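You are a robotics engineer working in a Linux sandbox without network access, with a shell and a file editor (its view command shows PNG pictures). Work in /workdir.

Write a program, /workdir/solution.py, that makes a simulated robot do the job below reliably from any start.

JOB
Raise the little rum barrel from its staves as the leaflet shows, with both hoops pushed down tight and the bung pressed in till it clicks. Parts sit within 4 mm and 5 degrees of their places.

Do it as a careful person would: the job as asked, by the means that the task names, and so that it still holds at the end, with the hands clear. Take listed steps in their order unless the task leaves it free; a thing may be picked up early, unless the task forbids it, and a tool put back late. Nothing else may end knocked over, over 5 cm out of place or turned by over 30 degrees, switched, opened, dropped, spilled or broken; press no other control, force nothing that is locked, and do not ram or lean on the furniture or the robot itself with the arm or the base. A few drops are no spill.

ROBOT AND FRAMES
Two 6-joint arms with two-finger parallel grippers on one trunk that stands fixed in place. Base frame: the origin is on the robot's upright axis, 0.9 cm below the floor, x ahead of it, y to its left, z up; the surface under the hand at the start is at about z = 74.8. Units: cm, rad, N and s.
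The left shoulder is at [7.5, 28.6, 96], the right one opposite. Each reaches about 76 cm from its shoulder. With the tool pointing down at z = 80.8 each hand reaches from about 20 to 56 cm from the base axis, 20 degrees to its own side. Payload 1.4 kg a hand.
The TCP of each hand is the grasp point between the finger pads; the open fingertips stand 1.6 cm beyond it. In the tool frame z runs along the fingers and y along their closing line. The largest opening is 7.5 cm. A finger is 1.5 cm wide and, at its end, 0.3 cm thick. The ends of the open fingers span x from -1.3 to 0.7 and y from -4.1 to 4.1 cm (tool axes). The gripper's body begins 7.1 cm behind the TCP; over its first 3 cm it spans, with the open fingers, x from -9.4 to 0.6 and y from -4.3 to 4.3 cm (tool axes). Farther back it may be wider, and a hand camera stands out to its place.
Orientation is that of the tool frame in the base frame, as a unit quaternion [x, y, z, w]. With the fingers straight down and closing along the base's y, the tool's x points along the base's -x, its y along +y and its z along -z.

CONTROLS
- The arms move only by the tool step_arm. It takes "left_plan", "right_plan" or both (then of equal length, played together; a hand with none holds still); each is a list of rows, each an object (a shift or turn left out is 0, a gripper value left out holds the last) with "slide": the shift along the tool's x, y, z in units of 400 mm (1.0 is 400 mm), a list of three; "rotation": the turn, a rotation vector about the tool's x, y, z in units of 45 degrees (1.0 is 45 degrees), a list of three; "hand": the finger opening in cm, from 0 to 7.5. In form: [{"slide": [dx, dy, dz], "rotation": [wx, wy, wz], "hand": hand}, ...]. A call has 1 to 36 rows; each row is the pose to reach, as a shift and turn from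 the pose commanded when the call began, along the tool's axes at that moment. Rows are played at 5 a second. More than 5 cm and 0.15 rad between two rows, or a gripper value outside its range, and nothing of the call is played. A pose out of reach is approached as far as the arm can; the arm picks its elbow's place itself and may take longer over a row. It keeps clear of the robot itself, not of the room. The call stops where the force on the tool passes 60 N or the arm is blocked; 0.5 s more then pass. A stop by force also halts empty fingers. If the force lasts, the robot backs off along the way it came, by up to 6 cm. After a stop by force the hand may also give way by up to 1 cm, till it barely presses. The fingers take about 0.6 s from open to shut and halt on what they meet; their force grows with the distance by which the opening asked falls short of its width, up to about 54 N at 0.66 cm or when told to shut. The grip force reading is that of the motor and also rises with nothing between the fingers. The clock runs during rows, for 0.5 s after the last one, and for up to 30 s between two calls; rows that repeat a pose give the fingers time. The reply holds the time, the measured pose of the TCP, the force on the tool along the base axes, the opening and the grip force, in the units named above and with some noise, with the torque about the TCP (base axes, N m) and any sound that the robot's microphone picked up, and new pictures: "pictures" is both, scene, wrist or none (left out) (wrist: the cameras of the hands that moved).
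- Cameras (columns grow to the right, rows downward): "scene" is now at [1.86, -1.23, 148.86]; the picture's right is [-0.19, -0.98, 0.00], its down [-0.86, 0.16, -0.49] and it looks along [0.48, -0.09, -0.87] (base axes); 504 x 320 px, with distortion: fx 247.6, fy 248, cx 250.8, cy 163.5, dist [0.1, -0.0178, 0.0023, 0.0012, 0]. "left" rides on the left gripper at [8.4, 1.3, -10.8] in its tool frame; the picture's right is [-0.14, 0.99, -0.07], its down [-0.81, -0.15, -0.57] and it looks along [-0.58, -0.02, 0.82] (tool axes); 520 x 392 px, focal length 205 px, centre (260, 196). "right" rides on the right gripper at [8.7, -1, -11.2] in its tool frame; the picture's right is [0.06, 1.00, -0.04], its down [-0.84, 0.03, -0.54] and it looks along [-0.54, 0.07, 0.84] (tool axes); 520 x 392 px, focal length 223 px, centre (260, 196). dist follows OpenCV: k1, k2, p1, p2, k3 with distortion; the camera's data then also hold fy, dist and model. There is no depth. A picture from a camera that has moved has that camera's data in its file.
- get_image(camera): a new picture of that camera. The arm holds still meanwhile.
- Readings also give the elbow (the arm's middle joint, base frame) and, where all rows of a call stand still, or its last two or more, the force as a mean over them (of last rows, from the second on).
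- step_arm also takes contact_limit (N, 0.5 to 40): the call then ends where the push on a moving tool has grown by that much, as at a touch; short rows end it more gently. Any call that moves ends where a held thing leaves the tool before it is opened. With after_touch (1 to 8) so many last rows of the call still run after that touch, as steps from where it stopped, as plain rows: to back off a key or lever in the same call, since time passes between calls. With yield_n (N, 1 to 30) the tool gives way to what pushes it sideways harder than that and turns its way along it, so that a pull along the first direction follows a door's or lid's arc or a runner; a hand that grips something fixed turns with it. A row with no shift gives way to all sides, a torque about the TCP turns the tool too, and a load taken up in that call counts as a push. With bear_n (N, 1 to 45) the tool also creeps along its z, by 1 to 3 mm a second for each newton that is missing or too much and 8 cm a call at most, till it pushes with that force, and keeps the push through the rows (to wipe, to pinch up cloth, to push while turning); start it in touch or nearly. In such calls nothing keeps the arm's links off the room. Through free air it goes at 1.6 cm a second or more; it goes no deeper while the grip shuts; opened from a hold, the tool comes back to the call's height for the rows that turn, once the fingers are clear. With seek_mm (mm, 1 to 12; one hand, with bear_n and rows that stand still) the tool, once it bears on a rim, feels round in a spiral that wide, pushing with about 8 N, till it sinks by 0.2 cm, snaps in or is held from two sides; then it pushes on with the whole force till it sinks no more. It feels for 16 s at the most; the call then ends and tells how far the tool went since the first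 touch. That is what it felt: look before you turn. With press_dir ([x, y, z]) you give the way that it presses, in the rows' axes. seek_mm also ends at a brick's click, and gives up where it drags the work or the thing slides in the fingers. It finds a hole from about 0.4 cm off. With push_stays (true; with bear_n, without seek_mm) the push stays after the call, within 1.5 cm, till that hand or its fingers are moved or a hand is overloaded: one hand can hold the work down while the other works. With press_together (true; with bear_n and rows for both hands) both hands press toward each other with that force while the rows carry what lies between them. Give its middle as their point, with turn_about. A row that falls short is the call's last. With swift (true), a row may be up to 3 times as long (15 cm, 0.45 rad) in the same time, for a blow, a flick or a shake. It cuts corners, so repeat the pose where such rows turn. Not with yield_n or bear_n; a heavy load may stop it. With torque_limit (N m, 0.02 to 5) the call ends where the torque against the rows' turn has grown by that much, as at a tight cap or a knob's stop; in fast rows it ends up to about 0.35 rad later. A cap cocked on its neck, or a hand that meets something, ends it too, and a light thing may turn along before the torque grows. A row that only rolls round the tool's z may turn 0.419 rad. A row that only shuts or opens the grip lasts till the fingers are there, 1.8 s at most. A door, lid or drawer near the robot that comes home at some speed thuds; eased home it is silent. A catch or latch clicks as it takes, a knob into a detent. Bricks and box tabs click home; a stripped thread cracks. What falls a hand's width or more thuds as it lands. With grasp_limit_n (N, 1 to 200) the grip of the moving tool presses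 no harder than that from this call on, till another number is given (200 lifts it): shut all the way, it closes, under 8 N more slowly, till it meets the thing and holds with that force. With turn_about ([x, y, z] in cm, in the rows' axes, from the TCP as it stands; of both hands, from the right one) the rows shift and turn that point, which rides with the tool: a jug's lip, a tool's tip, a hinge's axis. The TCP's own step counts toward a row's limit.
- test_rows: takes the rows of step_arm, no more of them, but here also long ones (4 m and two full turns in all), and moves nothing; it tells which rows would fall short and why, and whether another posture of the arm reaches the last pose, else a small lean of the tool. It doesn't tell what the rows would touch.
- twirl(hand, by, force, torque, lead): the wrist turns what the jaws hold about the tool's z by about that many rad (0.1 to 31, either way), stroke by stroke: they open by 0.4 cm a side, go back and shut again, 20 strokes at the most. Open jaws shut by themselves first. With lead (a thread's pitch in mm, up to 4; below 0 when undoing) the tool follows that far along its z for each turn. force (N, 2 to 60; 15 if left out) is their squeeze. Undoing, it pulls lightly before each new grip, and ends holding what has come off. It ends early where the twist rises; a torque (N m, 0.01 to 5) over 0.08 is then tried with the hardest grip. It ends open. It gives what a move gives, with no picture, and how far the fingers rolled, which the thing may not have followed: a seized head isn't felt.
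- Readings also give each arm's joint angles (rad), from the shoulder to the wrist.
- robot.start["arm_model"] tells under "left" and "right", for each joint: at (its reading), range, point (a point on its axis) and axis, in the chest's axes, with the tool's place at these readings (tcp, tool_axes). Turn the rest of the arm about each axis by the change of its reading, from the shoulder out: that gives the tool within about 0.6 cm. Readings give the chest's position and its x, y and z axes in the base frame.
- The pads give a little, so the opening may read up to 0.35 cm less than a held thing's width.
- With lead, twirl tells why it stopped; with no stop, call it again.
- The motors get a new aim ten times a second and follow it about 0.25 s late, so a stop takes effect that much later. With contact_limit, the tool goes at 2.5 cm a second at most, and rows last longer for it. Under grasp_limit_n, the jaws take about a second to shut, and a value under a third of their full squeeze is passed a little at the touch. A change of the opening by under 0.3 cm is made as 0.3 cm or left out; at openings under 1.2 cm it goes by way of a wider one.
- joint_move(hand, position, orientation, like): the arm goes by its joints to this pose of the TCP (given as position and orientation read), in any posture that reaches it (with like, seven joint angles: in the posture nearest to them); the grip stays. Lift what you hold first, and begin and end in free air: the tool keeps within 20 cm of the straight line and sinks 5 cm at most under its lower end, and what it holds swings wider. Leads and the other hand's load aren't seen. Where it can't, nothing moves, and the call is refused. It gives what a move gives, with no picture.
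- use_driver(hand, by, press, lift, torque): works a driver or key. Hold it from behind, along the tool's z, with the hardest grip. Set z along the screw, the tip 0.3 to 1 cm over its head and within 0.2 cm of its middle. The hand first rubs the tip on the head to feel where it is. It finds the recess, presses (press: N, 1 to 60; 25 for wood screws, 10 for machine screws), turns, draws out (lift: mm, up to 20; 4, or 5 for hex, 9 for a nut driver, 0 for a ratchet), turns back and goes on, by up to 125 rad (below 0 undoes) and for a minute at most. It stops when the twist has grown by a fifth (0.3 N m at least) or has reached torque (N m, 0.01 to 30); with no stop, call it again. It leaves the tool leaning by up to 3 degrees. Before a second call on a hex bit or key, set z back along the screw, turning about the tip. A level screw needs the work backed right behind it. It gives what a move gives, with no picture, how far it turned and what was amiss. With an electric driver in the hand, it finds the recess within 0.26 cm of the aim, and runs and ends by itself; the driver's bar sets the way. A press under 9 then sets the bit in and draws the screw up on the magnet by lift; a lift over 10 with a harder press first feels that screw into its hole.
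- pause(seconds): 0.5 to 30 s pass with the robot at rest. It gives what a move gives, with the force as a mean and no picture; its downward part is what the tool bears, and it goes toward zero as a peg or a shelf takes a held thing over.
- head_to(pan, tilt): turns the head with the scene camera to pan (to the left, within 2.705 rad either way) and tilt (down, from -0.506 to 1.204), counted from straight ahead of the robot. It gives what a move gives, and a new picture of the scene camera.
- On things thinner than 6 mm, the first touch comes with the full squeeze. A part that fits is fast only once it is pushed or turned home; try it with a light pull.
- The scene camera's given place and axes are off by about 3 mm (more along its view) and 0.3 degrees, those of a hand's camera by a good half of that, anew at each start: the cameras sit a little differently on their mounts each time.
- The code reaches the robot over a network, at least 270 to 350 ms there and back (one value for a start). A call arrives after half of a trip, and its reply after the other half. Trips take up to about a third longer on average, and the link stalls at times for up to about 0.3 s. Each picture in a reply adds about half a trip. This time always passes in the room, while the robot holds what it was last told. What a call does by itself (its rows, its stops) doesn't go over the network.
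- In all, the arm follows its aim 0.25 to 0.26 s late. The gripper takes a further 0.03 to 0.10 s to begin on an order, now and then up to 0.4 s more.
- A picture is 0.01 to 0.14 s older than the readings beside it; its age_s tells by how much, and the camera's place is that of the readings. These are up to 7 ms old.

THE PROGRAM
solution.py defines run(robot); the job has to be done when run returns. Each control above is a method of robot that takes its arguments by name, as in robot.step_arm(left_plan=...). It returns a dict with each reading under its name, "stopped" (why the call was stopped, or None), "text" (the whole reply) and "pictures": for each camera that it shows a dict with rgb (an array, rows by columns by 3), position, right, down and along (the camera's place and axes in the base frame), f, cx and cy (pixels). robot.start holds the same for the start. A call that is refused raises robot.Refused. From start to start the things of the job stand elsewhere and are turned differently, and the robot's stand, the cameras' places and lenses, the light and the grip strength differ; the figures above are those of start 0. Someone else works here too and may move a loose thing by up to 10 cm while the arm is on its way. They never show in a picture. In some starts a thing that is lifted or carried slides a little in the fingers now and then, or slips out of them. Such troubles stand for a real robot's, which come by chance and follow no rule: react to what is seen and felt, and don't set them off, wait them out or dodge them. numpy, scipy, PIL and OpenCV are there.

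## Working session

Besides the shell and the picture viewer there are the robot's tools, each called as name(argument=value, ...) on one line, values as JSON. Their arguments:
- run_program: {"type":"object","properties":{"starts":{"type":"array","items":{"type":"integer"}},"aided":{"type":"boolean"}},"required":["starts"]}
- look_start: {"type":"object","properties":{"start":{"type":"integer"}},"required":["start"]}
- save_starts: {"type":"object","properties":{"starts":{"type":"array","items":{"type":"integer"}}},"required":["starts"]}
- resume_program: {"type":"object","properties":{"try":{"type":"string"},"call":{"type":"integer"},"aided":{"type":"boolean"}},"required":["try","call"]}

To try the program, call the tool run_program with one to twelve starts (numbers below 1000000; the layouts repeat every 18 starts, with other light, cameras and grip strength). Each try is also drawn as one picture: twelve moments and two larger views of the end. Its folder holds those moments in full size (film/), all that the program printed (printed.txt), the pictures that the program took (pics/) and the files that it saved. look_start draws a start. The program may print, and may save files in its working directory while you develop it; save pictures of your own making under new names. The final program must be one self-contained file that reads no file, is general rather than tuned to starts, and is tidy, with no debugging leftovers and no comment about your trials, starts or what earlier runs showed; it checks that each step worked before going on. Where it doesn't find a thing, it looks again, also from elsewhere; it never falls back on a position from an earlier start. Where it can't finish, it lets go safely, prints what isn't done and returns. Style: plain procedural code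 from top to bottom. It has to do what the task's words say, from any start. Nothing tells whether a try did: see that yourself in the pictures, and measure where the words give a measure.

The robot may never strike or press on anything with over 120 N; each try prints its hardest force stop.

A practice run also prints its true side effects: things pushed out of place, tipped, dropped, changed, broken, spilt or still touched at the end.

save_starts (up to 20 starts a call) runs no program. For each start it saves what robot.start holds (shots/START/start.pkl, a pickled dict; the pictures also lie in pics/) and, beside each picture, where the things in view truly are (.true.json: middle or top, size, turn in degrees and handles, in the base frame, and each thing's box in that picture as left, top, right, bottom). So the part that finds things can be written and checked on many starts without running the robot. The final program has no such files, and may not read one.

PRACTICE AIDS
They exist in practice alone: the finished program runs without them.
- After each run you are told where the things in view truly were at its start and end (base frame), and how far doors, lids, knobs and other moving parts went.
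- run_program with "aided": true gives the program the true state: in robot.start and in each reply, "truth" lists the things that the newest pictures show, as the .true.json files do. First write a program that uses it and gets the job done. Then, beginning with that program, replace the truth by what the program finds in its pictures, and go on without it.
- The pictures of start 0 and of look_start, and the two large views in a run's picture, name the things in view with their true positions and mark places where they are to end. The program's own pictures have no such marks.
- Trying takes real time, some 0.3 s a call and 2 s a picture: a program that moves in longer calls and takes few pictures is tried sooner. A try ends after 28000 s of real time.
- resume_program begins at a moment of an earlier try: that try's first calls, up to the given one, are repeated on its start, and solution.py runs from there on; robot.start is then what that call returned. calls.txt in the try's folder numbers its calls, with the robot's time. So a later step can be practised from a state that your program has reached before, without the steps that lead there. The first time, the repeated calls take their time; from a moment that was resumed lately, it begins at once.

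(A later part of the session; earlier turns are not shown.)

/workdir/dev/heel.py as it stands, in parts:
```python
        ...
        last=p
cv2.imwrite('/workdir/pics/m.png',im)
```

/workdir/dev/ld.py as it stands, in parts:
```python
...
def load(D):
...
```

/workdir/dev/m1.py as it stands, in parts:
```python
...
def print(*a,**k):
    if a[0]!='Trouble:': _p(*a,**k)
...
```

run_program(starts=[124,125,126,127,128,129,130,131,132,135,136,139])

```text
start 124: the program ran to its end; ended at 2889 s after 1628 calls; force stops 0; side effects: none; picture: runs/049_start124/film.png
truly, at the start (base frame, cm): barrel foot middle [41.5, 0.1, 76.3], turned -100.0 degrees; tap stave middle [26.1, 12.4, 76.5], turned -149.0 degrees; oak stave middle [22.3, 28.3, 74.9], turned -104.0 degrees; oak stave middle [42.3, 17.7, 82.4], turned -66.0 degrees; oak stave middle [55.3, 11.5, 74.9], turned 159.0 degrees; oak stave middle [58.6, -22.6, 74.9], turned 10.0 degrees; oak stave middle [60.3, -6.0, 75.0], turned -16.0 degrees; oak stave middle [45.5, -16.5, 82.4], turned -89.0 degrees; oak stave middle [58.0, -13.4, 76.9], turned -110.0 degrees; wide hoop middle [53.1, -40.0, 74.7], turned -55.0 degrees; small hoop middle [40.3, 36.4, 74.5], turned 64.0 degrees; barrel head middle [23.8, -6.4, 75.0], turned -33.0 degrees; barrel bung middle [26.8, -24.7, 75.2], turned 11.0 degrees; stave block middle [40.4, 16.9, 75.3], turned -66.0 degrees; bung block middle [28.5, -35.8, 74.9], turned -121.0 degrees; stave block middle [43.5, -16.5, 75.3], turned -88.0 degrees
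truly, at the end (base frame, cm): barrel foot middle [41.5, 0.1, 76.3], turned -101.0 degrees; tap stave middle [34.5, 1.5, 83.9], turned -101.0 degrees; oak stave middle [45.9, 3.1, 83.9], turned 124.0 degrees; oak stave middle [37.1, -2.9, 83.9], turned -55.0 degrees; oak stave middle [42.5, 5.4, 83.9], turned 169.0 degrees; oak stave middle [38.5, 4.6, 83.9], turned -146.0 degrees; oak stave middle [44.5, -4.3, 83.9], turned 35.0 degrees; oak stave middle [40.5, -5.2, 83.9], turned -10.0 degrees; oak stave middle [46.7, -0.9, 83.9], turned 79.0 degrees; wide hoop middle [41.4, 0.1, 87.8], turned 13.0 degrees; small hoop middle [41.5, 0.1, 91.0], turned -83.0 degrees; barrel head middle [41.5, 0.1, 91.3], turned -101.0 degrees; barrel bung middle [41.5, 0.1, 92.6], turned -55.0 degrees; bung block middle [28.5, -35.8, 74.9], turned -121.0 degrees; stave block middle [40.4, 16.9, 75.3], turned -66.0 degrees; stave block middle [43.5, -16.5, 75.3], turned -88.0 degrees
Trouble: the head would not go in

start 125: the program ran to its end; ended at 2751 s after 1545 calls; force stops 0; side effects: none; picture: runs/049_start125/film.png
truly, at the start (base frame, cm): barrel foot middle [52.3, -7.1, 76.5], turned 5.0 degrees; tap stave middle [33.6, 23.4, 76.8], turned 57.0 degrees; oak stave middle [63.5, 10.7, 75.0], turned -159.0 degrees; oak stave middle [51.2, 22.7, 75.0], turned 78.0 degrees; oak stave middle [52.4, 14.2, 83.1], turned -82.0 degrees; oak stave middle [33.8, -15.4, 75.2], turned 140.0 degrees; oak stave middle [43.7, -21.4, 83.1], turned -94.0 degrees; oak stave middle [32.2, -42.4, 75.0], turned 40.0 degrees; oak stave middle [56.7, -20.1, 78.3], turned -91.0 degrees; wide hoop middle [52.6, 35.1, 74.6], turned -71.0 degrees; small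 hoop middle [57.7, -35.9, 74.5], turned 15.0 degrees; barrel head middle [33.8, -7.4, 75.0], turned 178.0 degrees; barrel bung middle [31.5, -26.8, 75.2], turned -40.0 degrees; stave block middle [47.4, -21.7, 75.4], turned -94.0 degrees; bung block middle [36.6, -34.4, 74.9], turned -102.0 degrees; stave block middle [44.3, 13.1, 75.4], turned -82.0 degrees
truly, at the end (base frame, cm): barrel foot middle [37.9, -3.5, 76.5], turned -45.0 degrees; tap stave middle [32.3, -8.9, 84.8], turned -45.0 degrees; oak stave middle [32.0, -3.4, 84.8], turned -91.0 degrees; oak stave middle [33.8, 0.8, 84.8], turned -136.0 degrees; oak stave middle [41.9, -7.7, 84.8], turned 44.0 degrees; oak stave middle [43.7, -3.5, 84.8], turned 89.0 degrees; oak stave middle [37.8, -9.3, 84.8], turned -1.0 degrees; oak stave middle [42.0, 0.7, 84.8], turned 135.0 degrees; oak stave middle [37.9, 2.4, 84.8], turned 180.0 degrees; wide hoop middle [37.8, -3.4, 88.7], turned -97.0 degrees; small hoop middle [37.8, -3.4, 92.5], turned 65.0 degrees; barrel head middle [37.8, -3.5, 92.9], turned 44.0 degrees; barrel bung middle [37.8, -3.5, 94.2], turned -88.0 degrees; bung block middle [36.6, -34.4, 74.9], turned -102.0 degrees; stave block middle [47.3, -21.7, 75.4], turned -94.0 degrees; stave block middle [44.1, 13.1, 75.4], turned -82.0 degrees
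Trouble: the left hand stayed 1.4 cm off its aim
Trouble: the oak stave is not where it was thought to be

start 126: the program ran to its end; ended at 9423 s after 4057 calls; force stops 0; side effects: none; picture: runs/049_start126/film.png
truly, at the start (base frame, cm): barrel foot middle [49.0, -12.5, 77.5], turned -20.0 degrees; tap stave middle [34.0, 2.0, 76.5], turned -156.0 degrees; oak stave middle [65.7, -0.1, 76.0], turned -51.0 degrees; oak stave middle [51.8, 5.1, 79.3], turned -9.0 degrees; oak stave middle [67.4, 15.6, 76.0], turned -107.0 degrees; oak stave middle [29.1, -19.1, 76.0], turned -52.0 degrees; oak stave middle [44.9, -30.8, 84.0], turned -103.0 degrees; oak stave middle [47.4, -49.4, 77.1], turned 54.0 degrees; oak stave middle [61.9, -11.0, 76.5], turned -133.0 degrees; wide hoop middle [42.7, 26.5, 75.7], turned -96.0 degrees; small hoop middle [49.1, -51.7, 75.6], turned 148.0 degrees; barrel head middle [32.7, -9.1, 76.0], turned -89.0 degrees; barrel bung middle [26.5, -44.4, 76.3], turned 42.0 degrees; bung block middle [30.2, -34.7, 75.9], turned -143.0 degrees; stave block middle [48.5, -31.6, 76.5], turned -102.0 degrees; stave block middle [49.0, 4.5, 76.5], turned -100.0 degrees
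truly, at the end (base frame, cm): barrel foot middle [39.5, -10.5, 77.5], turned -72.0 degrees; tap stave middle [32.3, -12.9, 85.7], turned -72.0 degrees; oak stave middle [37.8, -5.1, 85.7], turned -162.0 degrees; oak stave middle [36.9, -15.7, 85.7], turned -27.0 degrees; oak stave middle [34.4, -7.9, 85.7], turned -117.0 degrees; oak stave middle [42.2, -5.4, 85.7], turned 153.0 degrees; oak stave middle [44.7, -13.1, 85.7], turned 63.0 degrees; oak stave middle [45.0, -8.7, 85.7], turned 108.0 degrees; oak stave middle [41.3, -16.0, 85.7], turned 18.0 degrees; wide hoop middle [39.5, -10.6, 89.6], turned -68.0 degrees; small hoop middle [39.5, -10.6, 93.3], turned -165.0 degrees; barrel head middle [39.5, -10.6, 93.6], turned -27.0 degrees; barrel bung middle [33.2, 6.5, 76.3], turned -175.0 degrees; bung block middle [30.2, -34.7, 75.9], turned -143.0 degrees; stave block middle [48.5, -31.6, 76.5], turned -102.0 degrees
Trouble: the bung is not where it was thought to be
Trouble: the bung did not find its hole
Trouble: no oak stave was found
Trouble: no oak stave was found
Trouble: the bung did not find its hole
Trouble: the bung did not find its hole
Trouble: the tap stave is not where it was thought to be
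Trouble: no tap stave was found
Trouble: no tap stave was found
Trouble: no tap stave was found
Trouble: no tap stave was found
Trouble: no tap stave was found
Trouble: no tap stave was found
Trouble: no tap stave was found
Trouble: no tap stave was found
Trouble: no tap stave was found
Trouble: no tap stave was found
Trouble: no tap stave was found
Trouble: no tap stave was found
Trouble: no tap stave was found
Trouble: no tap stave was found
Trouble: no tap stave was found
Trouble: no tap stave was found
Trouble: no oak stave was found
Trouble: no oak stave was found
Trouble: no oak stave was found
Trouble: no oak stave was found
Trouble: no oak stave was found
Trouble: no oak stave was found
Trouble: no oak stave was found
Trouble: no oak stave was found
Trouble: no oak stave was found
Trouble: no oak stave was found
Trouble: no oak stave was found
Trouble: no oak stave was found
Not done: stave 6, stave 7, stave 8, bung

start 127: the program ran to its end; ended at 4539 s after 2244 calls; force stops 1, the hardest at 60 N; side effects: none; picture: runs/049_start127/film.png
truly, at the start (base frame, cm): barrel foot middle [47.9, -2.4, 77.0], turned 85.0 degrees; tap stave middle [33.2, 29.2, 76.0], turned 173.0 degrees; oak stave middle [43.2, 31.3, 75.5], turned -133.0 degrees; oak stave middle [34.6, 9.5, 75.5], turned 62.0 degrees; oak stave middle [60.7, 10.1, 75.5], turned -98.0 degrees; oak stave middle [47.0, -19.0, 78.8], turned -162.0 degrees; oak stave middle [61.4, -7.6, 75.5], turned 135.0 degrees; oak stave middle [59.5, -32.3, 75.5], turned 124.0 degrees; oak stave middle [26.3, -13.1, 75.5], turned -96.0 degrees; wide hoop middle [57.0, 34.0, 75.2], turned 178.0 degrees; small hoop middle [44.8, -39.5, 75.1], turned -11.0 degrees; barrel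 head middle [31.1, -1.5, 75.5], turned 84.0 degrees; barrel bung middle [24.3, -25.1, 75.8], turned -61.0 degrees; stave block middle [47.0, -20.2, 76.0], turned -97.0 degrees; bung block middle [30.2, -32.8, 75.4], turned -125.0 degrees; stave block middle [53.8, 19.3, 76.0], turned -89.0 degrees
truly, at the end (base frame, cm): barrel foot middle [45.2, -4.5, 77.0], turned 103.0 degrees; tap stave middle [52.5, -2.9, 85.1], turned 103.0 degrees; oak stave middle [50.1, -7.5, 85.1], turned 58.0 degrees; oak stave middle [48.3, 0.3, 85.1], turned 148.0 degrees; oak stave middle [39.7, -5.8, 85.1], turned -77.0 degrees; oak stave middle [46.5, -10.1, 85.1], turned 13.0 degrees; oak stave middle [42.3, -9.4, 85.1], turned -32.0 degrees; oak stave middle [44.0, 1.0, 85.1], turned -167.0 degrees; oak stave middle [40.5, -1.5, 85.1], turned -122.0 degrees; wide hoop middle [45.2, -4.5, 89.0], turned -177.0 degrees; small hoop middle [45.3, -4.5, 92.5], turned 53.0 degrees; barrel head middle [45.3, -4.6, 92.9], turned 13.0 degrees; barrel bung middle [45.3, -4.6, 94.2], turned 4.0 degrees; bung block middle [30.2, -32.8, 75.4], turned -125.0 degrees; stave block middle [47.0, -20.2, 76.0], turned -97.0 degrees; stave block middle [51.0, 22.3, 76.0], turned -100.0 degrees
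Trouble: the foot's rivets were not to be seen
Trouble: the oak stave is not where it was thought to be
Trouble: the wide hoop is not where it was thought to be
Trouble: the right arm was stopped: stopped in row 30 (right hand): the arm was blocked (hand on something outside); the commanded pose is now the measured one
Trouble: the right arm was stopped: stopped in row 8 (right hand): the force on the tool passed its limit at 60 N (the readings are from after the stop); the commanded pose is now the measured one
Trouble: no bung was found
Trouble: no bung was found
Trouble: no bung was found
Trouble: no bung was found
Trouble: no bung was found
Trouble: no bung was found
Trouble: no bung was found
Trouble: no bung was found
Trouble: no bung was found
Trouble: no bung was found
Not done: bung

start 128: the program ran to its end; ended at 2480 s after 956 calls; force stops 0; side effects: none; picture: runs/049_start128/film.png
truly, at the start (base frame, cm): barrel foot middle [52.7, 2.7, 76.2], turned -92.0 degrees; tap stave middle [43.0, 1.4, 76.8], turned -174.0 degrees; oak stave middle [66.5, 14.0, 74.8], turned 43.0 degrees; oak stave middle [30.0, 18.9, 74.8], turned -31.0 degrees; oak stave middle [36.7, 31.4, 74.8], turned -93.0 degrees; oak stave middle [35.0, -36.1, 74.8], turned 16.0 degrees; oak stave middle [46.7, -39.7, 74.8], turned 165.0 degrees; oak stave middle [69.2, 3.8, 74.8], turned 45.0 degrees; oak stave middle [40.7, -14.7, 74.8], turned -179.0 degrees; wide hoop middle [69.7, -31.4, 74.5], turned -42.0 degrees; small hoop middle [56.7, 38.5, 74.3], turned 178.0 degrees; barrel head middle [37.3, -0.1, 74.8], turned -56.0 degrees; barrel bung middle [31.4, -12.3, 75.0], turned -174.0 degrees; bung block middle [42.6, -29.4, 76.6], turned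 -110.0 degrees; stave block middle [56.9, -13.0, 75.2], turned -55.0 degrees; stave block middle [48.5, 20.8, 77.4], turned -80.0 degrees
truly, at the end (base frame, cm): barrel foot middle [57.2, -3.5, 74.9], turned -112.0 degrees; tap stave middle [34.0, 39.5, 76.5], turned 78.0 degrees; oak stave middle [67.0, 14.8, 74.8], turned 46.0 degrees; oak stave middle [30.0, 18.9, 74.8], turned -31.0 degrees; oak stave middle [36.7, 31.4, 74.8], turned -93.0 degrees; oak stave middle [35.0, -36.1, 74.8], turned 16.0 degrees; oak stave middle [46.7, -39.7, 74.8], turned 165.0 degrees; oak stave middle [67.5, 2.9, 75.7], turned -175.0 degrees; oak stave middle [40.7, -14.7, 74.8], turned -179.0 degrees; wide hoop middle [69.7, -31.4, 74.5], turned -42.0 degrees; small hoop middle [56.7, 38.5, 74.3], turned 178.0 degrees; barrel head middle [43.3, 45.7, 74.8], turned 60.0 degrees; barrel bung middle [31.4, -12.3, 75.0], turned -174.0 degrees; bung block middle [42.6, -29.4, 76.6], turned -110.0 degrees; stave block middle [48.5, 20.8, 77.4], turned -80.0 degrees
Trouble: the left hand missed its grip on the tap stave
Trouble: no foot was found
Trouble: the foot slipped out of the left hand
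Trouble: the foot slipped out of the left hand
Trouble: the foot slipped out of the left hand
Trouble: the foot slipped out of the left hand
Trouble: the foot slipped out of the left hand
Trouble: the foot slipped out of the left hand
Trouble: the foot slipped out of the left hand
Trouble: the foot slipped out of the left hand
Trouble: the foot slipped out of the left hand
Trouble: the foot slipped out of the left hand
Not done: foot, stave 1, stave 2, stave 3, stave 4, stave 5, stave 6, stave 7, stave 8, wide hoop, head, small hoop, bung

start 129: the program ran to its end; ended at 2377 s after 1371 calls; force stops 0; side effects: none; picture: runs/049_start129/film.png
truly, at the start (base frame, cm): barrel foot middle [45.2, 3.3, 76.9], turned 6.0 degrees; tap stave middle [31.6, 22.2, 82.9], turned -88.0 degrees; oak stave middle [22.5, 21.7, 75.6], turned 93.0 degrees; oak stave middle [57.3, 33.4, 75.6], turned -56.0 degrees; oak stave middle [59.5, 18.7, 75.5], turned 21.0 degrees; oak stave middle [23.7, -2.1, 75.5], turned 44.0 degrees; oak stave middle [25.0, -13.4, 75.5], turned -140.0 degrees; oak stave middle [56.7, 6.9, 75.5], turned -170.0 degrees; oak stave middle [59.8, -7.6, 75.5], turned 161.0 degrees; wide hoop middle [50.0, -34.1, 75.3], turned 28.0 degrees; small hoop middle [36.1, 41.3, 75.1], turned -139.0 degrees; barrel head middle [25.2, 11.4, 75.6], turned -67.0 degrees; barrel bung middle [46.7, -20.2, 75.8], turned -70.0 degrees; bung block middle [33.5, -29.3, 75.5], turned -59.0 degrees; stave block middle [43.2, -12.5, 75.9], turned -89.0 degrees; stave block middle [42.3, 22.5, 75.9], turned -88.0 degrees
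truly, at the end (base frame, cm): barrel foot middle [38.6, 2.2, 76.9], turned 24.0 degrees; tap stave middle [41.6, -4.3, 84.6], turned 25.0 degrees; oak stave middle [36.8, -2.9, 84.6], turned -20.0 degrees; oak stave middle [36.4, 7.1, 84.6], turned -156.0 degrees; oak stave middle [33.7, -0.1, 84.6], turned -65.0 degrees; oak stave middle [43.7, 0.3, 84.6], turned 69.0 degrees; oak stave middle [40.5, 7.2, 84.6], turned 160.0 degrees; oak stave middle [33.6, 4.1, 84.6], turned -111.0 degrees; oak stave middle [43.5, 4.4, 84.6], turned 114.0 degrees; wide hoop middle [38.7, 2.2, 88.2], turned 82.0 degrees; small hoop middle [38.7, 2.2, 91.5], turned 68.0 degrees; barrel head middle [38.7, 2.2, 92.0], turned 25.0 degrees; barrel bung middle [38.7, 2.1, 93.2], turned -98.0 degrees; bung block middle [33.5, -29.3, 75.5], turned -59.0 degrees; stave block middle [42.3, 22.4, 75.9], turned -92.0 degrees; stave block middle [43.3, -12.5, 75.9], turned -89.0 degrees
Trouble: the oak stave slipped out of the left hand

start 130: the program ran to its end; ended at 4147 s after 2064 calls; force stops 0; side effects: none; picture: runs/049_start130/film.png
truly, at the start (base frame, cm): barrel foot middle [43.8, 11.3, 76.3], turned -67.0 degrees; tap stave middle [26.5, 27.6, 76.8], turned -145.0 degrees; oak stave middle [58.1, 32.6, 75.0], turned -166.0 degrees; oak stave middle [47.2, 37.2, 75.0], turned 71.0 degrees; oak stave middle [33.2, 33.5, 75.2], turned 112.0 degrees; oak stave middle [25.9, -10.1, 75.0], turned 95.0 degrees; oak stave middle [64.2, -9.4, 75.0], turned -28.0 degrees; oak stave middle [55.1, -16.9, 75.0], turned 59.0 degrees; oak stave middle [60.6, 5.1, 75.0], turned -87.0 degrees; wide hoop middle [47.3, 55.5, 74.7], turned 83.0 degrees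; small hoop middle [63.7, -29.0, 74.6], turned -114.0 degrees; barrel head middle [28.7, 9.4, 75.0], turned 103.0 degrees; barrel bung middle [44.4, -21.1, 75.2], turned -138.0 degrees; stave block middle [41.8, 27.4, 77.4], turned -82.0 degrees; bung block middle [36.3, -18.7, 74.9], turned -71.0 degrees; stave block middle [46.9, -7.1, 77.4], turned -81.0 degrees
truly, at the end (base frame, cm): barrel foot middle [41.9, 4.1, 76.3], turned -67.0 degrees; tap stave middle [35.8, 1.4, 83.5], turned -67.0 degrees; oak stave middle [43.9, -0.6, 83.5], turned 23.0 degrees; oak stave middle [39.9, 8.7, 83.5], turned -157.0 degrees; oak stave middle [43.8, 8.8, 83.5], turned 158.0 degrees; oak stave middle [46.6, 6.0, 83.5], turned 113.0 degrees; oak stave middle [37.2, 5.9, 83.5], turned -112.0 degrees; oak stave middle [40.0, -0.7, 83.5], turned -22.0 degrees; oak stave middle [46.6, 2.2, 83.5], turned 68.0 degrees; wide hoop middle [41.9, 4.0, 87.1], turned 34.0 degrees; small hoop middle [41.9, 4.1, 90.2], turned -96.0 degrees; barrel head middle [41.9, 4.0, 90.5], turned 158.0 degrees; barrel bung middle [43.6, -16.7, 75.0], turned 143.0 degrees; stave block middle [41.7, 28.0, 77.4], turned -80.0 degrees; bung block middle [36.3, -18.7, 74.9], turned -71.0 degrees
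Trouble: the oak stave is not where it was thought to be
Trouble: the left hand stayed 1.2 cm off its aim
Trouble: the oak stave slipped out of the left hand
Trouble: the bung is not where it was thought to be
Trouble: the bung is not where it was thought to be
Trouble: the bung did not find its hole
Trouble: no hand can bring the bung to its place
Trouble: the bung is not where it was thought to be
Trouble: the bung is not where it was thought to be
Trouble: the bung is not where it was thought to be
Trouble: the bung did not find its hole
Trouble: the bung did not find its hole
Trouble: the left arm was stopped: stopped in row 30 (left hand): the arm was blocked (hand on something outside); the commanded pose is now the measured one
Trouble: the bung is not where it was thought to be
Trouble: the bung is not where it was thought to be
Trouble: the bung is not where it was thought to be
Not done: bung

start 131: the program ran to its end; ended at 2431 s after 1386 calls; force stops 0; side effects: none; picture: runs/049_start131/film.png
truly, at the start (base frame, cm): barrel foot middle [44.3, -6.2, 76.8], turned -107.0 degrees; tap stave middle [36.4, 23.1, 75.9], turned -130.0 degrees; oak stave middle [55.7, 20.7, 75.6], turned -139.0 degrees; oak stave middle [63.5, 19.5, 75.9], turned 108.0 degrees; oak stave middle [67.0, 15.9, 76.2], turned 168.0 degrees; oak stave middle [22.0, -12.5, 75.5], turned -6.0 degrees; oak stave middle [53.9, -14.8, 77.4], turned -146.0 degrees; oak stave middle [56.9, -6.6, 75.4], turned 180.0 degrees; oak stave middle [54.1, -28.2, 75.4], turned 13.0 degrees; wide hoop middle [49.1, -52.0, 75.1], turned 34.0 degrees; small hoop middle [45.7, 35.0, 74.9], turned 108.0 degrees; barrel head middle [24.6, -2.6, 75.4], turned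 -52.0 degrees; barrel bung middle [22.8, -28.8, 75.7], turned -93.0 degrees; stave block middle [40.8, -26.9, 78.1], turned -142.0 degrees; bung block middle [20.6, -36.5, 75.3], turned -93.0 degrees; stave block middle [40.4, 9.0, 75.8], turned -93.0 degrees
truly, at the end (base frame, cm): barrel foot middle [44.3, -6.2, 76.8], turned -107.0 degrees; tap stave middle [37.2, -4.1, 84.9], turned -106.0 degrees; oak stave middle [41.6, -1.3, 84.9], turned -152.0 degrees; oak stave middle [45.9, -0.9, 84.9], turned 163.0 degrees; oak stave middle [49.3, -3.6, 84.9], turned 117.0 degrees; oak stave middle [42.7, -11.7, 84.9], turned -16.0 degrees; oak stave middle [49.7, -7.9, 84.9], turned 73.0 degrees; oak stave middle [39.3, -9.0, 84.9], turned -62.0 degrees; oak stave middle [47.0, -11.2, 84.9], turned 29.0 degrees; wide hoop middle [44.3, -6.3, 88.8], turned 99.0 degrees; small hoop middle [44.3, -6.3, 92.4], turned 107.0 degrees; barrel head middle [44.3, -6.3, 92.7], turned -107.0 degrees; barrel bung middle [44.3, -6.3, 94.0], turned -136.0 degrees; stave block middle [40.8, -26.9, 78.1], turned -142.0 degrees; bung block middle [20.6, -36.5, 75.3], turned -93.0 degrees
Trouble: the oak stave slipped out of the right hand
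Trouble: the left hand stayed 1.1 cm off its aim

start 132: the program ran to its end; ended at 3071 s after 1594 calls; force stops 0; side effects: none; picture: runs/049_start132/film.png
truly, at the start (base frame, cm): barrel foot middle [55.9, -2.9, 77.4], turned -146.0 degrees; tap stave middle [36.6, 0.2, 78.2], turned 123.0 degrees; oak stave middle [52.6, 35.6, 76.0], turned -33.0 degrees; oak stave middle [61.2, 15.6, 76.0], turned -163.0 degrees; oak stave middle [51.6, 14.7, 83.6], turned -92.0 degrees; oak stave middle [42.8, -8.3, 76.0], turned -178.0 degrees; oak stave middle [29.5, -28.1, 76.0], turned 41.0 degrees; oak stave middle [31.6, -37.4, 76.0], turned -133.0 degrees; oak stave middle [34.8, -22.4, 76.0], turned 19.0 degrees; wide hoop middle [34.9, 28.8, 75.7], turned 108.0 degrees; small hoop middle [54.4, -35.5, 75.6], turned -32.0 degrees; barrel head middle [34.8, -6.8, 76.0], turned -75.0 degrees; barrel bung middle [40.8, -43.0, 76.3], turned -157.0 degrees; stave block middle [43.9, 14.9, 76.4], turned -92.0 degrees; bung block middle [41.4, -35.4, 75.9], turned -77.0 degrees; stave block middle [52.6, -21.8, 76.4], turned -87.0 degrees
truly, at the end (base frame, cm): barrel foot middle [38.2, 0.0, 77.4], turned -94.0 degrees; tap stave middle [31.0, 0.6, 85.2], turned -94.0 degrees; oak stave middle [43.8, -0.4, 85.2], turned 86.0 degrees; oak stave middle [34.7, 4.2, 85.2], turned -139.0 degrees; oak stave middle [34.1, -3.6, 85.2], turned -49.0 degrees; oak stave middle [41.8, -4.2, 85.2], turned 41.0 degrees; oak stave middle [42.5, 3.6, 85.2], turned 131.0 degrees; oak stave middle [38.7, 5.5, 85.2], turned 175.0 degrees; oak stave middle [37.9, -5.5, 85.2], turned -4.0 degrees; wide hoop middle [38.3, 0.0, 89.0], turned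 135.0 degrees; small hoop middle [38.3, -0.1, 92.5], turned 31.0 degrees; barrel head middle [38.3, 0.0, 92.9], turned -139.0 degrees; barrel bung middle [38.3, 0.0, 94.1], turned -155.0 degrees; bung block middle [41.4, -35.4, 75.9], turned -77.0 degrees; stave block middle [52.6, -21.8, 76.4], turned -87.0 degrees; stave block middle [43.6, 14.9, 76.4], turned -93.0 degrees
Trouble: the right hand missed its grip on the oak stave
Trouble: the right hand missed its grip on the oak stave
Trouble: no hand could take the oak stave as it lay

start 135: the program ran to its end; ended at 3041 s after 1568 calls; force stops 0; side effects: none; picture: runs/049_start135/film.png
truly, at the start (base frame, cm): barrel foot middle [54.7, 9.7, 77.2], turned -175.0 degrees; tap stave middle [24.8, 33.4, 77.5], turned -37.0 degrees; oak stave middle [63.6, 39.1, 75.8], turned 90.0 degrees; oak stave middle [39.4, 34.7, 75.8], turned 90.0 degrees; oak stave middle [39.7, 41.9, 75.8], turned -112.0 degrees; oak stave middle [45.7, -12.0, 75.8], turned 73.0 degrees; oak stave middle [31.6, -6.9, 75.9], turned -56.0 degrees; oak stave middle [55.2, -18.7, 75.8], turned 90.0 degrees; oak stave middle [47.5, -26.6, 76.1], turned 82.0 degrees; wide hoop middle [41.6, 51.5, 75.6], turned -130.0 degrees; small hoop middle [58.2, -27.3, 75.4], turned -77.0 degrees; barrel head middle [34.1, 11.1, 75.9], turned -24.0 degrees; barrel bung middle [36.4, 1.0, 76.1], turned 105.0 degrees; stave block middle [45.3, 29.5, 78.4], turned -80.0 degrees; bung block middle [40.8, -18.7, 75.8], turned -81.0 degrees; stave block middle [53.1, -5.8, 76.2], turned -110.0 degrees
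truly, at the end (base frame, cm): barrel foot middle [39.1, 11.9, 77.2], turned -124.0 degrees; tap stave middle [33.3, 15.8, 84.7], turned -124.0 degrees; oak stave middle [38.1, 17.1, 84.7], turned -169.0 degrees; oak stave middle [42.1, 16.3, 84.7], turned 147.0 degrees; oak stave middle [44.3, 13.0, 84.8], turned 102.0 degrees; oak stave middle [36.1, 7.5, 84.7], turned -34.0 degrees; oak stave middle [33.9, 10.9, 84.7], turned -79.0 degrees; oak stave middle [40.1, 6.8, 84.8], turned 11.0 degrees; oak stave middle [43.6, 9.0, 84.8], turned 57.0 degrees; wide hoop middle [39.1, 11.9, 88.4], turned 104.0 degrees; small hoop middle [58.2, -27.3, 75.4], turned -77.0 degrees; barrel head middle [39.1, 12.1, 92.9], turned 11.0 degrees; barrel bung middle [36.4, 1.0, 76.1], turned 105.0 degrees; stave block middle [45.3, 29.5, 78.4], turned -80.0 degrees; bung block middle [40.8, -18.7, 75.8], turned -81.0 degrees
Trouble: the head is not where it was thought to be
Trouble: the head would not go in
Trouble: no hand could take the oak stave as it lay
Trouble: no hand could take the oak stave as it lay
Trouble: no hand could take the oak stave as it lay
Trouble: no hand could take the oak stave as it lay
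Trouble: no hand could take the oak stave as it lay
Trouble: no hand could take the oak stave as it lay
Trouble: no hand could take the oak stave as it lay
Trouble: no hand could take the oak stave as it lay
Trouble: no hand could take the oak stave as it lay
Trouble: no hand could take the oak stave as it lay
Trouble: no hand could take the oak stave as it lay
Trouble: no hand could take the oak stave as it lay
Not done: stave 4, head, small hoop, bung

start 136: the program ran to its end; ended at 2891 s after 1615 calls; force stops 0; side effects: none; picture: runs/049_start136/film.png
truly, at the start (base frame, cm): barrel foot middle [49.9, -12.1, 76.8], turned -97.0 degrees; tap stave middle [30.3, 3.7, 77.1], turned 10.0 degrees; oak stave middle [63.9, -3.9, 75.4], turned -152.0 degrees; oak stave middle [65.6, 4.9, 75.4], turned -163.0 degrees; oak stave middle [42.0, 17.9, 75.4], turned -146.0 degrees; oak stave middle [26.3, -32.2, 75.4], turned 80.0 degrees; oak stave middle [63.3, -38.9, 75.4], turned 132.0 degrees; oak stave middle [60.4, -33.6, 75.4], turned -35.0 degrees; oak stave middle [33.2, -50.3, 75.4], turned -65.0 degrees; wide hoop middle [49.6, -43.3, 75.1], turned 90.0 degrees; small hoop middle [54.2, 20.8, 75.0], turned 177.0 degrees; barrel head middle [30.1, -13.8, 75.4], turned -13.0 degrees; barrel bung middle [29.8, -38.9, 75.7], turned 146.0 degrees; bung block middle [35.2, -42.2, 75.3], turned -94.0 degrees; stave block middle [46.9, -28.1, 75.8], turned 98.0 degrees; stave block middle [47.2, 3.6, 75.8], turned -90.0 degrees
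truly, at the end (base frame, cm): barrel foot middle [43.7, -10.0, 76.8], turned -62.0 degrees; tap stave middle [37.5, -13.3, 84.4], turned -62.0 degrees; oak stave middle [38.6, -8.4, 84.4], turned -107.0 degrees; oak stave middle [42.2, -15.2, 84.4], turned -17.0 degrees; oak stave middle [46.3, -14.8, 84.4], turned 28.0 degrees; oak stave middle [48.9, -11.6, 84.4], turned 73.0 degrees; oak stave middle [41.2, -5.2, 84.4], turned -153.0 degrees; oak stave middle [45.4, -4.9, 84.4], turned 163.0 degrees; oak stave middle [48.5, -7.5, 84.4], turned 117.0 degrees; wide hoop middle [43.7, -10.0, 88.1], turned 114.0 degrees; small hoop middle [43.8, -10.1, 91.4], turned 93.0 degrees; barrel head middle [43.7, -10.0, 91.9], turned 163.0 degrees; barrel bung middle [43.7, -10.0, 93.1], turned -140.0 degrees; bung block middle [35.2, -42.2, 75.3], turned -94.0 degrees; stave block middle [46.9, -28.1, 75.8], turned 98.0 degrees
Trouble: the oak stave is not where it was thought to be
Trouble: the left arm was stopped: out of reach
Trouble: the oak stave does not stand in its slot
Trouble: no hand could take the oak stave as it lay
Trouble: the right hand stayed 1.1 cm off its aim
Trouble: no hand could take the oak stave as it lay

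start 139: the program ran to its end; ended at 2184 s after 1266 calls; force stops 0; side effects: none; picture: runs/049_start139/film.png
truly, at the start (base frame, cm): barrel foot middle [57.2, -15.6, 75.5], turned -168.0 degrees; tap stave middle [56.6, 13.4, 74.6], turned 118.0 degrees; oak stave middle [38.2, 13.9, 74.1], turned -140.0 degrees; oak stave middle [64.2, 5.5, 74.1], turned 170.0 degrees; oak stave middle [42.7, 22.0, 74.1], turned 52.0 degrees; oak stave middle [33.5, -51.5, 74.3], turned 51.0 degrees; oak stave middle [24.8, -41.6, 74.1], turned -11.0 degrees; oak stave middle [48.3, -34.9, 81.4], turned -96.0 degrees; oak stave middle [62.7, -37.5, 74.1], turned 178.0 degrees; wide hoop middle [56.6, 28.0, 73.8], turned 105.0 degrees; small hoop middle [49.0, -50.7, 73.7], turned -10.0 degrees; barrel head middle [34.4, -15.8, 74.1], turned 25.0 degrees; barrel bung middle [33.6, -26.3, 74.4], turned 6.0 degrees; stave block middle [46.3, -34.7, 74.5], turned -95.0 degrees; bung block middle [31.3, -43.0, 74.0], turned 94.0 degrees; stave block middle [48.7, -0.4, 74.5], turned -66.0 degrees
truly, at the end (base frame, cm): barrel foot middle [45.8, -16.1, 75.5], turned -116.0 degrees; tap stave middle [39.5, -12.9, 83.0], turned -117.0 degrees; oak stave middle [47.4, -21.0, 83.0], turned 18.0 degrees; oak stave middle [44.1, -11.0, 83.0], turned -161.0 degrees; oak stave middle [43.4, -20.7, 83.0], turned -27.0 degrees; oak stave middle [50.8, -14.3, 83.0], turned 109.0 degrees; oak stave middle [50.5, -18.4, 83.0], turned 63.0 degrees; oak stave middle [40.7, -17.7, 83.0], turned -71.0 degrees; oak stave middle [48.1, -11.3, 83.0], turned 154.0 degrees; wide hoop middle [45.7, -16.0, 86.6], turned 21.0 degrees; small hoop middle [45.7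, -16.0, 90.0], turned 95.0 degrees; barrel head middle [45.7, -16.0, 90.3], turned -161.0 degrees; barrel bung middle [45.7, -16.0, 91.5], turned -62.0 degrees; bung block middle [31.3, -43.0, 74.0], turned 91.0 degrees; stave block middle [46.4, -34.4, 74.5], turned -109.0 degrees
Trouble: the right hand stayed 1.3 cm off its aim
```

```bash
cd /workdir; cat > dev/pv.py <<'EOF'
"""pv.py run cols scale from to [step] [hand] : sheet of the program's own pictures"""
import sys,glob,cv2,numpy as np
D=glob.glob('/workdir/runs/0%s_start%s'%tuple(sys.argv[1].split('_')))[0]
cols,sc=int(sys.argv[2]),float(sys.argv[3])
fs=sorted(glob.glob(D+'/pics/*t.png'),key=lambda f:int(f.split('/')[-1].split('_')[0]))
num=lambda f:int(f.split('/')[-1].split('_')[0])
if ',' in sys.argv[4]:
    want=[int(x) for x in sys.argv[4].split(',') if x]; fs=[min(fs,key=lambda f:abs(num(f)-k)) for k in want]
else:
    fs=[f for f in fs if int(sys.argv[4])<=num(f)<=int(sys.argv[5]) and (len(sys.argv)<8 or '_'+sys.argv[7] in f.split('/')[-1])][::int(sys.argv[6]) if len(sys.argv)>6 else 1]
ims=[]
for f in fs:
    im=cv2.resize(cv2.imread(f),None,fx=sc,fy=sc,interpolation=cv2.INTER_AREA if sc<1 else cv2.INTER_CUBIC)
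    cv2.putText(im,f.split('/')[-1][:-4],(3,14),0,0.5,(0,255,255),1); ims.append(im)
h,w=ims[0].shape[:2]; M=np.zeros((h*((len(ims)+cols-1)//cols),w*cols,3),np.uint8)
for k,i in enumerate(ims): M[h*(k//cols):h*(k//cols+1),w*(k%cols):w*(k%cols+1)]=i
cv2.imwrite('/workdir/pics/m.png',M); print(len(ims),M.shape)
EOF
for s in 126 127 128 130 135; do echo $s $(ls runs/049_start$s/pics/*.png | wc -l) $(ls runs/049_start$s/pics/*.png | sed 's/.*\///' | sort -n | tail -1); done; ls runs/049_start126; python dev/pv.py 49_126 6 0.5 1300 1900 8
```

```text
126 1460 4146_right.png
127 879 2320_right.png
128 301 1014_left.png
130 852 2137_right.png
135 640 1637_right.png
calls.txt
film
film.png
pics
printed.txt
solution.py
30 (980, 1560, 3)
```

View /workdir/pics/m.png

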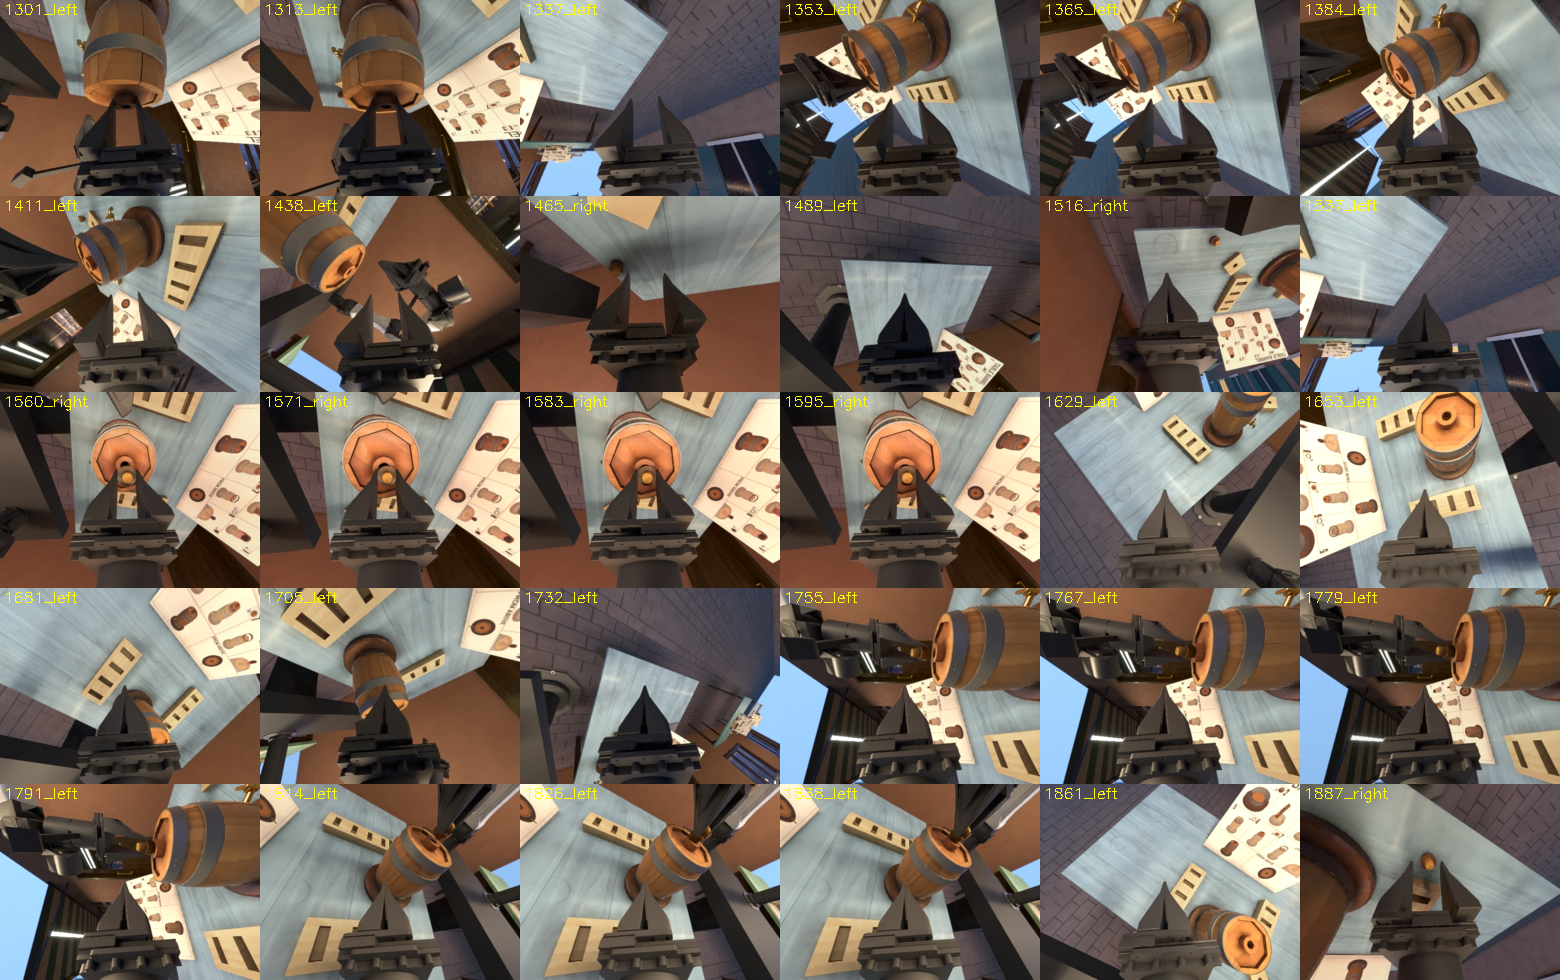

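```bash
cd /workdir && ls runs/049_start126/pics | grep png | sed 's/.png//' | sort -n | awk -F_ '$1>1455 && $1<1565' | tr '\n' ' '; python dev/pv.py 49_126 3 1 1546,1548,1550,1555,1560,1755
```

```text
1456_left 1457_right 1465_right 1468_left 1469_right 1474_left 1477_left 1480_left 1483_left 1486_left 1489_left 1492_left 1497_right 1500_right 1504_right 1507_right 1510_right 1513_right 1516_right 1519_right 1522_right 1528_right 1531_left 1532_right 1534_left 1535_right 1537_left 1538_right 1540_left 1541_right 1544_right 1548_left 1549_right 1559_left 1560_right 1561_left 1562_right 1564_left 6 (784, 1560, 3)
```

View /workdir/pics/m.png

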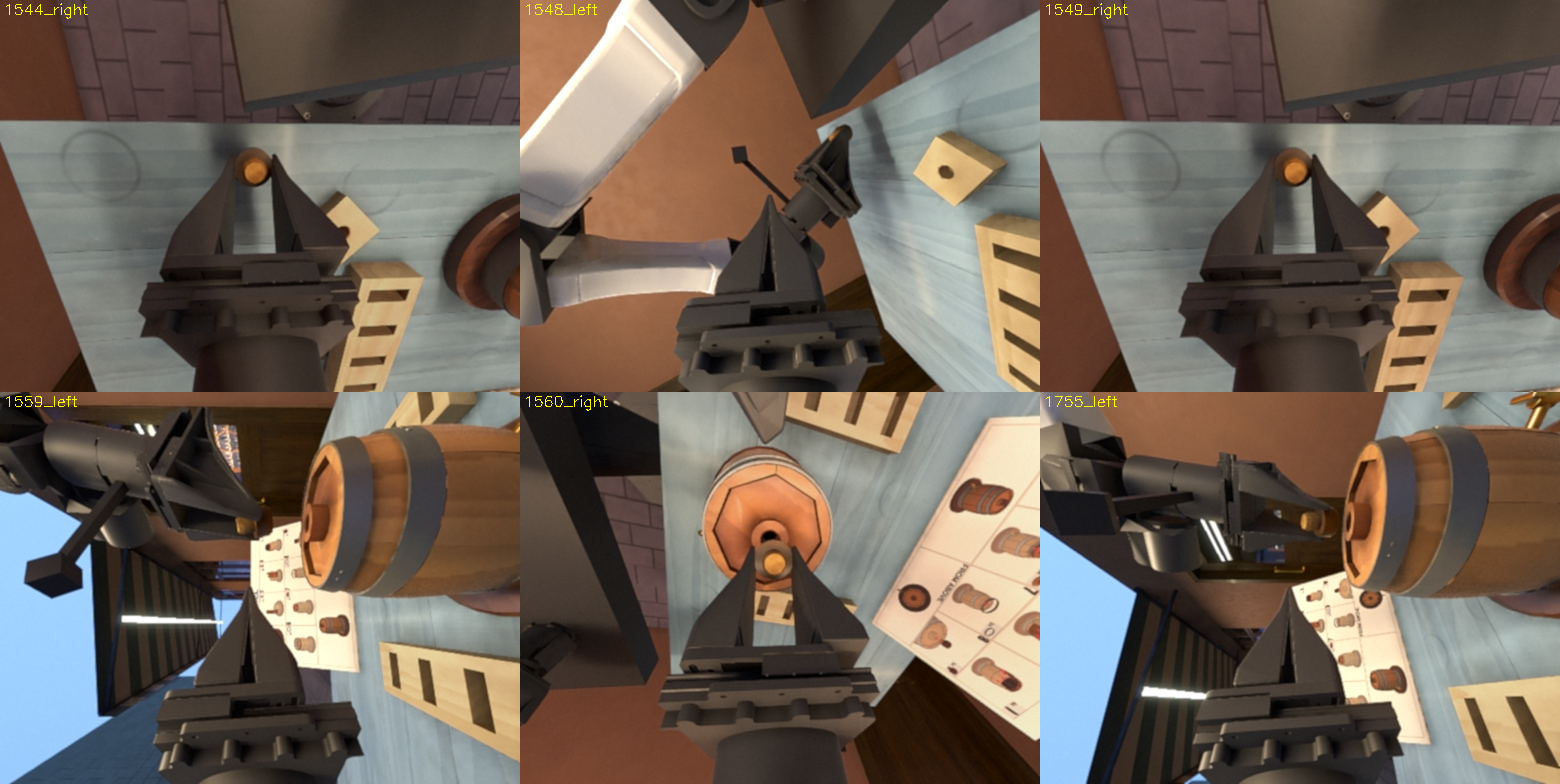

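```bash
cd /workdir && ls shots | wc -l; ls shots | sort -n | tr '\n' ' '; cat > dev/t2.py <<'EOF'
import glob,json,collections,pickle
C=collections.defaultdict(lambda: collections.defaultdict(set))
for f in glob.glob('/workdir/shots/*/pics/*.true.json'):
    s=int(f.split('/')[3]); J=json.load(open(f))
    for t in (J if isinstance(J,list) else J.get('things',J)):
        if 'stave' not in t['name'] or 'block' in t['name']: C[t['name']][int(round(t.get('tilt',0)/15)*15)].add(s)
for f in glob.glob('/workdir/runs/*/start.pkl'):
    s=int(f.split('start')[1].strip('/').split('_')[0]); 
    try: _,J=pickle.load(open(f,'rb'))
    except Exception: continue
    for t in J or []:
        if 'stave' not in t['name'] or 'block' in t['name']: C[t['name']][int(round(t.get('tilt',0)/15)*15)].add(s)
for k,v in C.items(): print(k,{a:(len(b) if len(b)>9 else sorted(b)) for a,b in sorted(v.items())})
EOF
python dev/t2.py; python dev/pv.py 49_130 6 0.5 1300 2137 12
```

```text
26
0 1 2 3 4 5 6 7 8 9 10 11 12 13 14 15 16 17 18 20 21 22 23 31 32 34 barrel foot {0: 89}
wide hoop {0: 89}
small hoop {0: 89}
barrel head {0: 89}
barrel bung {0: 81, 90: [71]}
stave block {0: 83, 90: 33, 180: [10, 28, 46, 82, 100]}
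bung block {0: 74, 90: 11, 180: [13, 31, 49, 85]}
29 (980, 1560, 3)
```

View /workdir/pics/m.png

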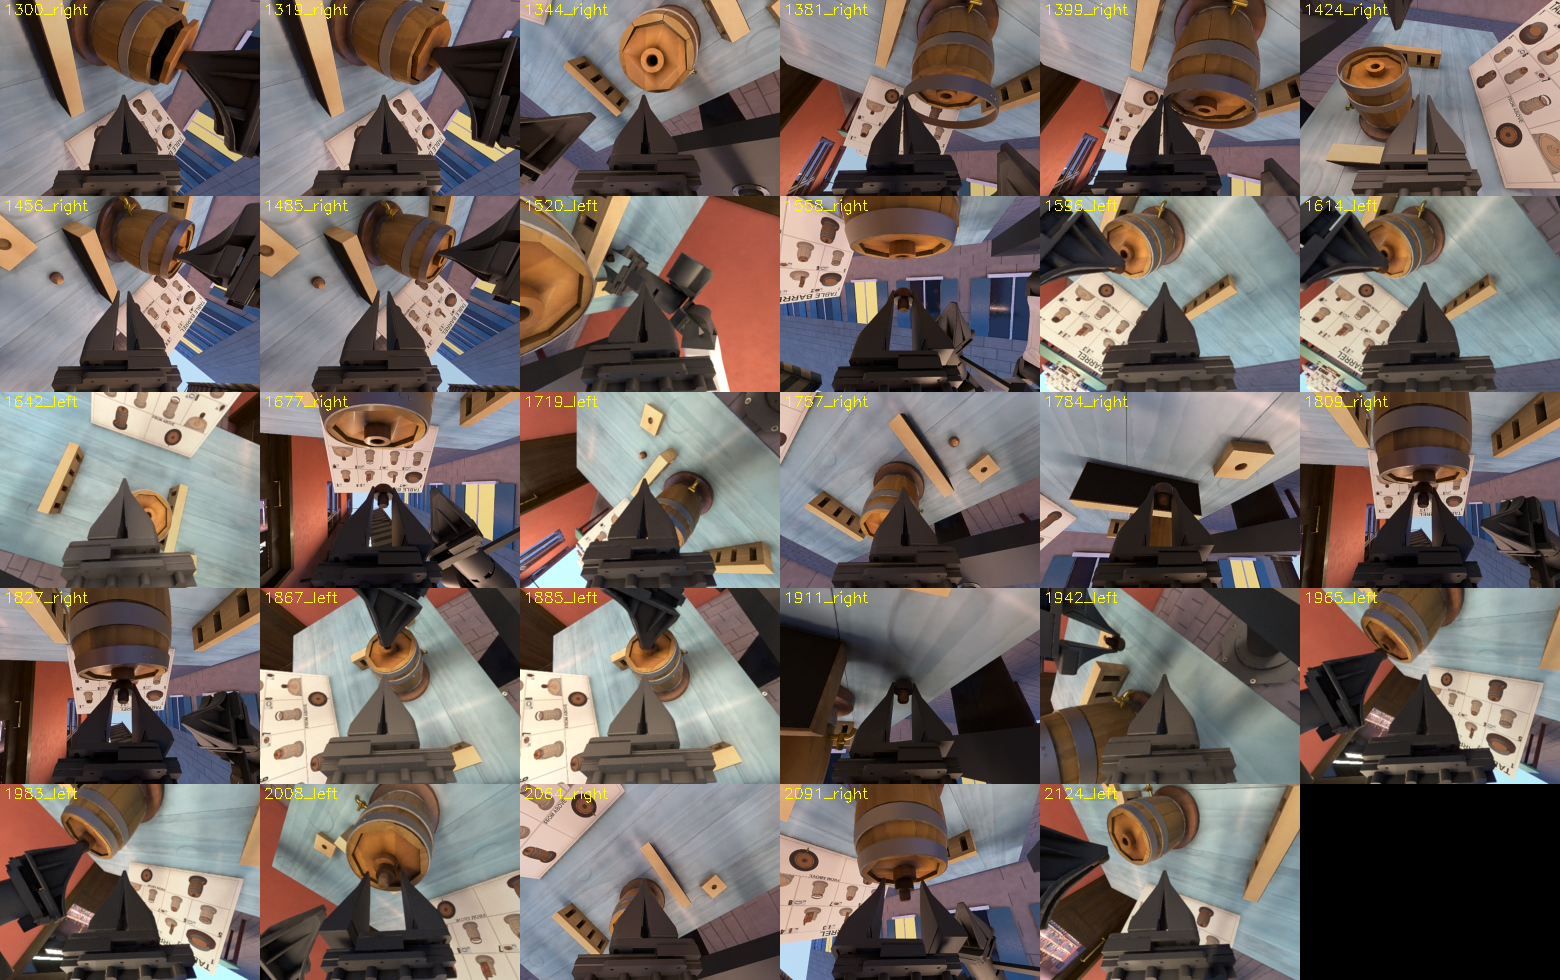

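save_starts(starts=[126,130,140,141,142,143,144,145,146,147,148,149,150,151,152,153,154,155,156,157])

```text
shots/126: start.pkl, pics/000_scene.true.json, pics/000_right.true.json, pics/000_left.true.json
shots/130: start.pkl, pics/000_scene.true.json, pics/000_right.true.json, pics/000_left.true.json
shots/140: start.pkl, pics/000_scene.true.json, pics/000_right.true.json, pics/000_left.true.json
shots/141: start.pkl, pics/000_scene.true.json, pics/000_right.true.json, pics/000_left.true.json
shots/142: start.pkl, pics/000_scene.true.json, pics/000_right.true.json, pics/000_left.true.json
shots/143: start.pkl, pics/000_scene.true.json, pics/000_right.true.json, pics/000_left.true.json
shots/144: start.pkl, pics/000_scene.true.json, pics/000_right.true.json, pics/000_left.true.json
shots/145: start.pkl, pics/000_scene.true.json, pics/000_right.true.json, pics/000_left.true.json
shots/146: start.pkl, pics/000_scene.true.json, pics/000_right.true.json, pics/000_left.true.json
shots/147: start.pkl, pics/000_scene.true.json, pics/000_right.true.json, pics/000_left.true.json
shots/148: start.pkl, pics/000_scene.true.json, pics/000_right.true.json, pics/000_left.true.json
shots/149: start.pkl, pics/000_scene.true.json, pics/000_right.true.json, pics/000_left.true.json
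shots/150: start.pkl, pics/000_scene.true.json, pics/000_right.true.json, pics/000_left.true.json
shots/151: start.pkl, pics/000_scene.true.json, pics/000_right.true.json, pics/000_left.true.json
shots/152: start.pkl, pics/000_scene.true.json, pics/000_right.true.json, pics/000_left.true.json
shots/153: start.pkl, pics/000_scene.true.json, pics/000_right.true.json, pics/000_left.true.json
shots/154: start.pkl, pics/000_scene.true.json, pics/000_right.true.json, pics/000_left.true.json
shots/155: start.pkl, pics/000_scene.true.json, pics/000_right.true.json, pics/000_left.true.json
shots/156: start.pkl, pics/000_scene.true.json, pics/000_right.true.json, pics/000_left.true.json
shots/157: start.pkl, pics/000_scene.true.json, pics/000_right.true.json, pics/000_left.true.json
```

```bash
cd /workdir; python dev/t2.py
```

```text
barrel foot {0: 109}
wide hoop {0: 109}
small hoop {0: 109}
barrel head {0: 109}
barrel bung {0: 100, 90: [71]}
stave block {0: 101, 90: 40, 180: [10, 28, 46, 82, 100, 154]}
bung block {0: 91, 90: 13, 180: [13, 31, 49, 85, 157]}
```

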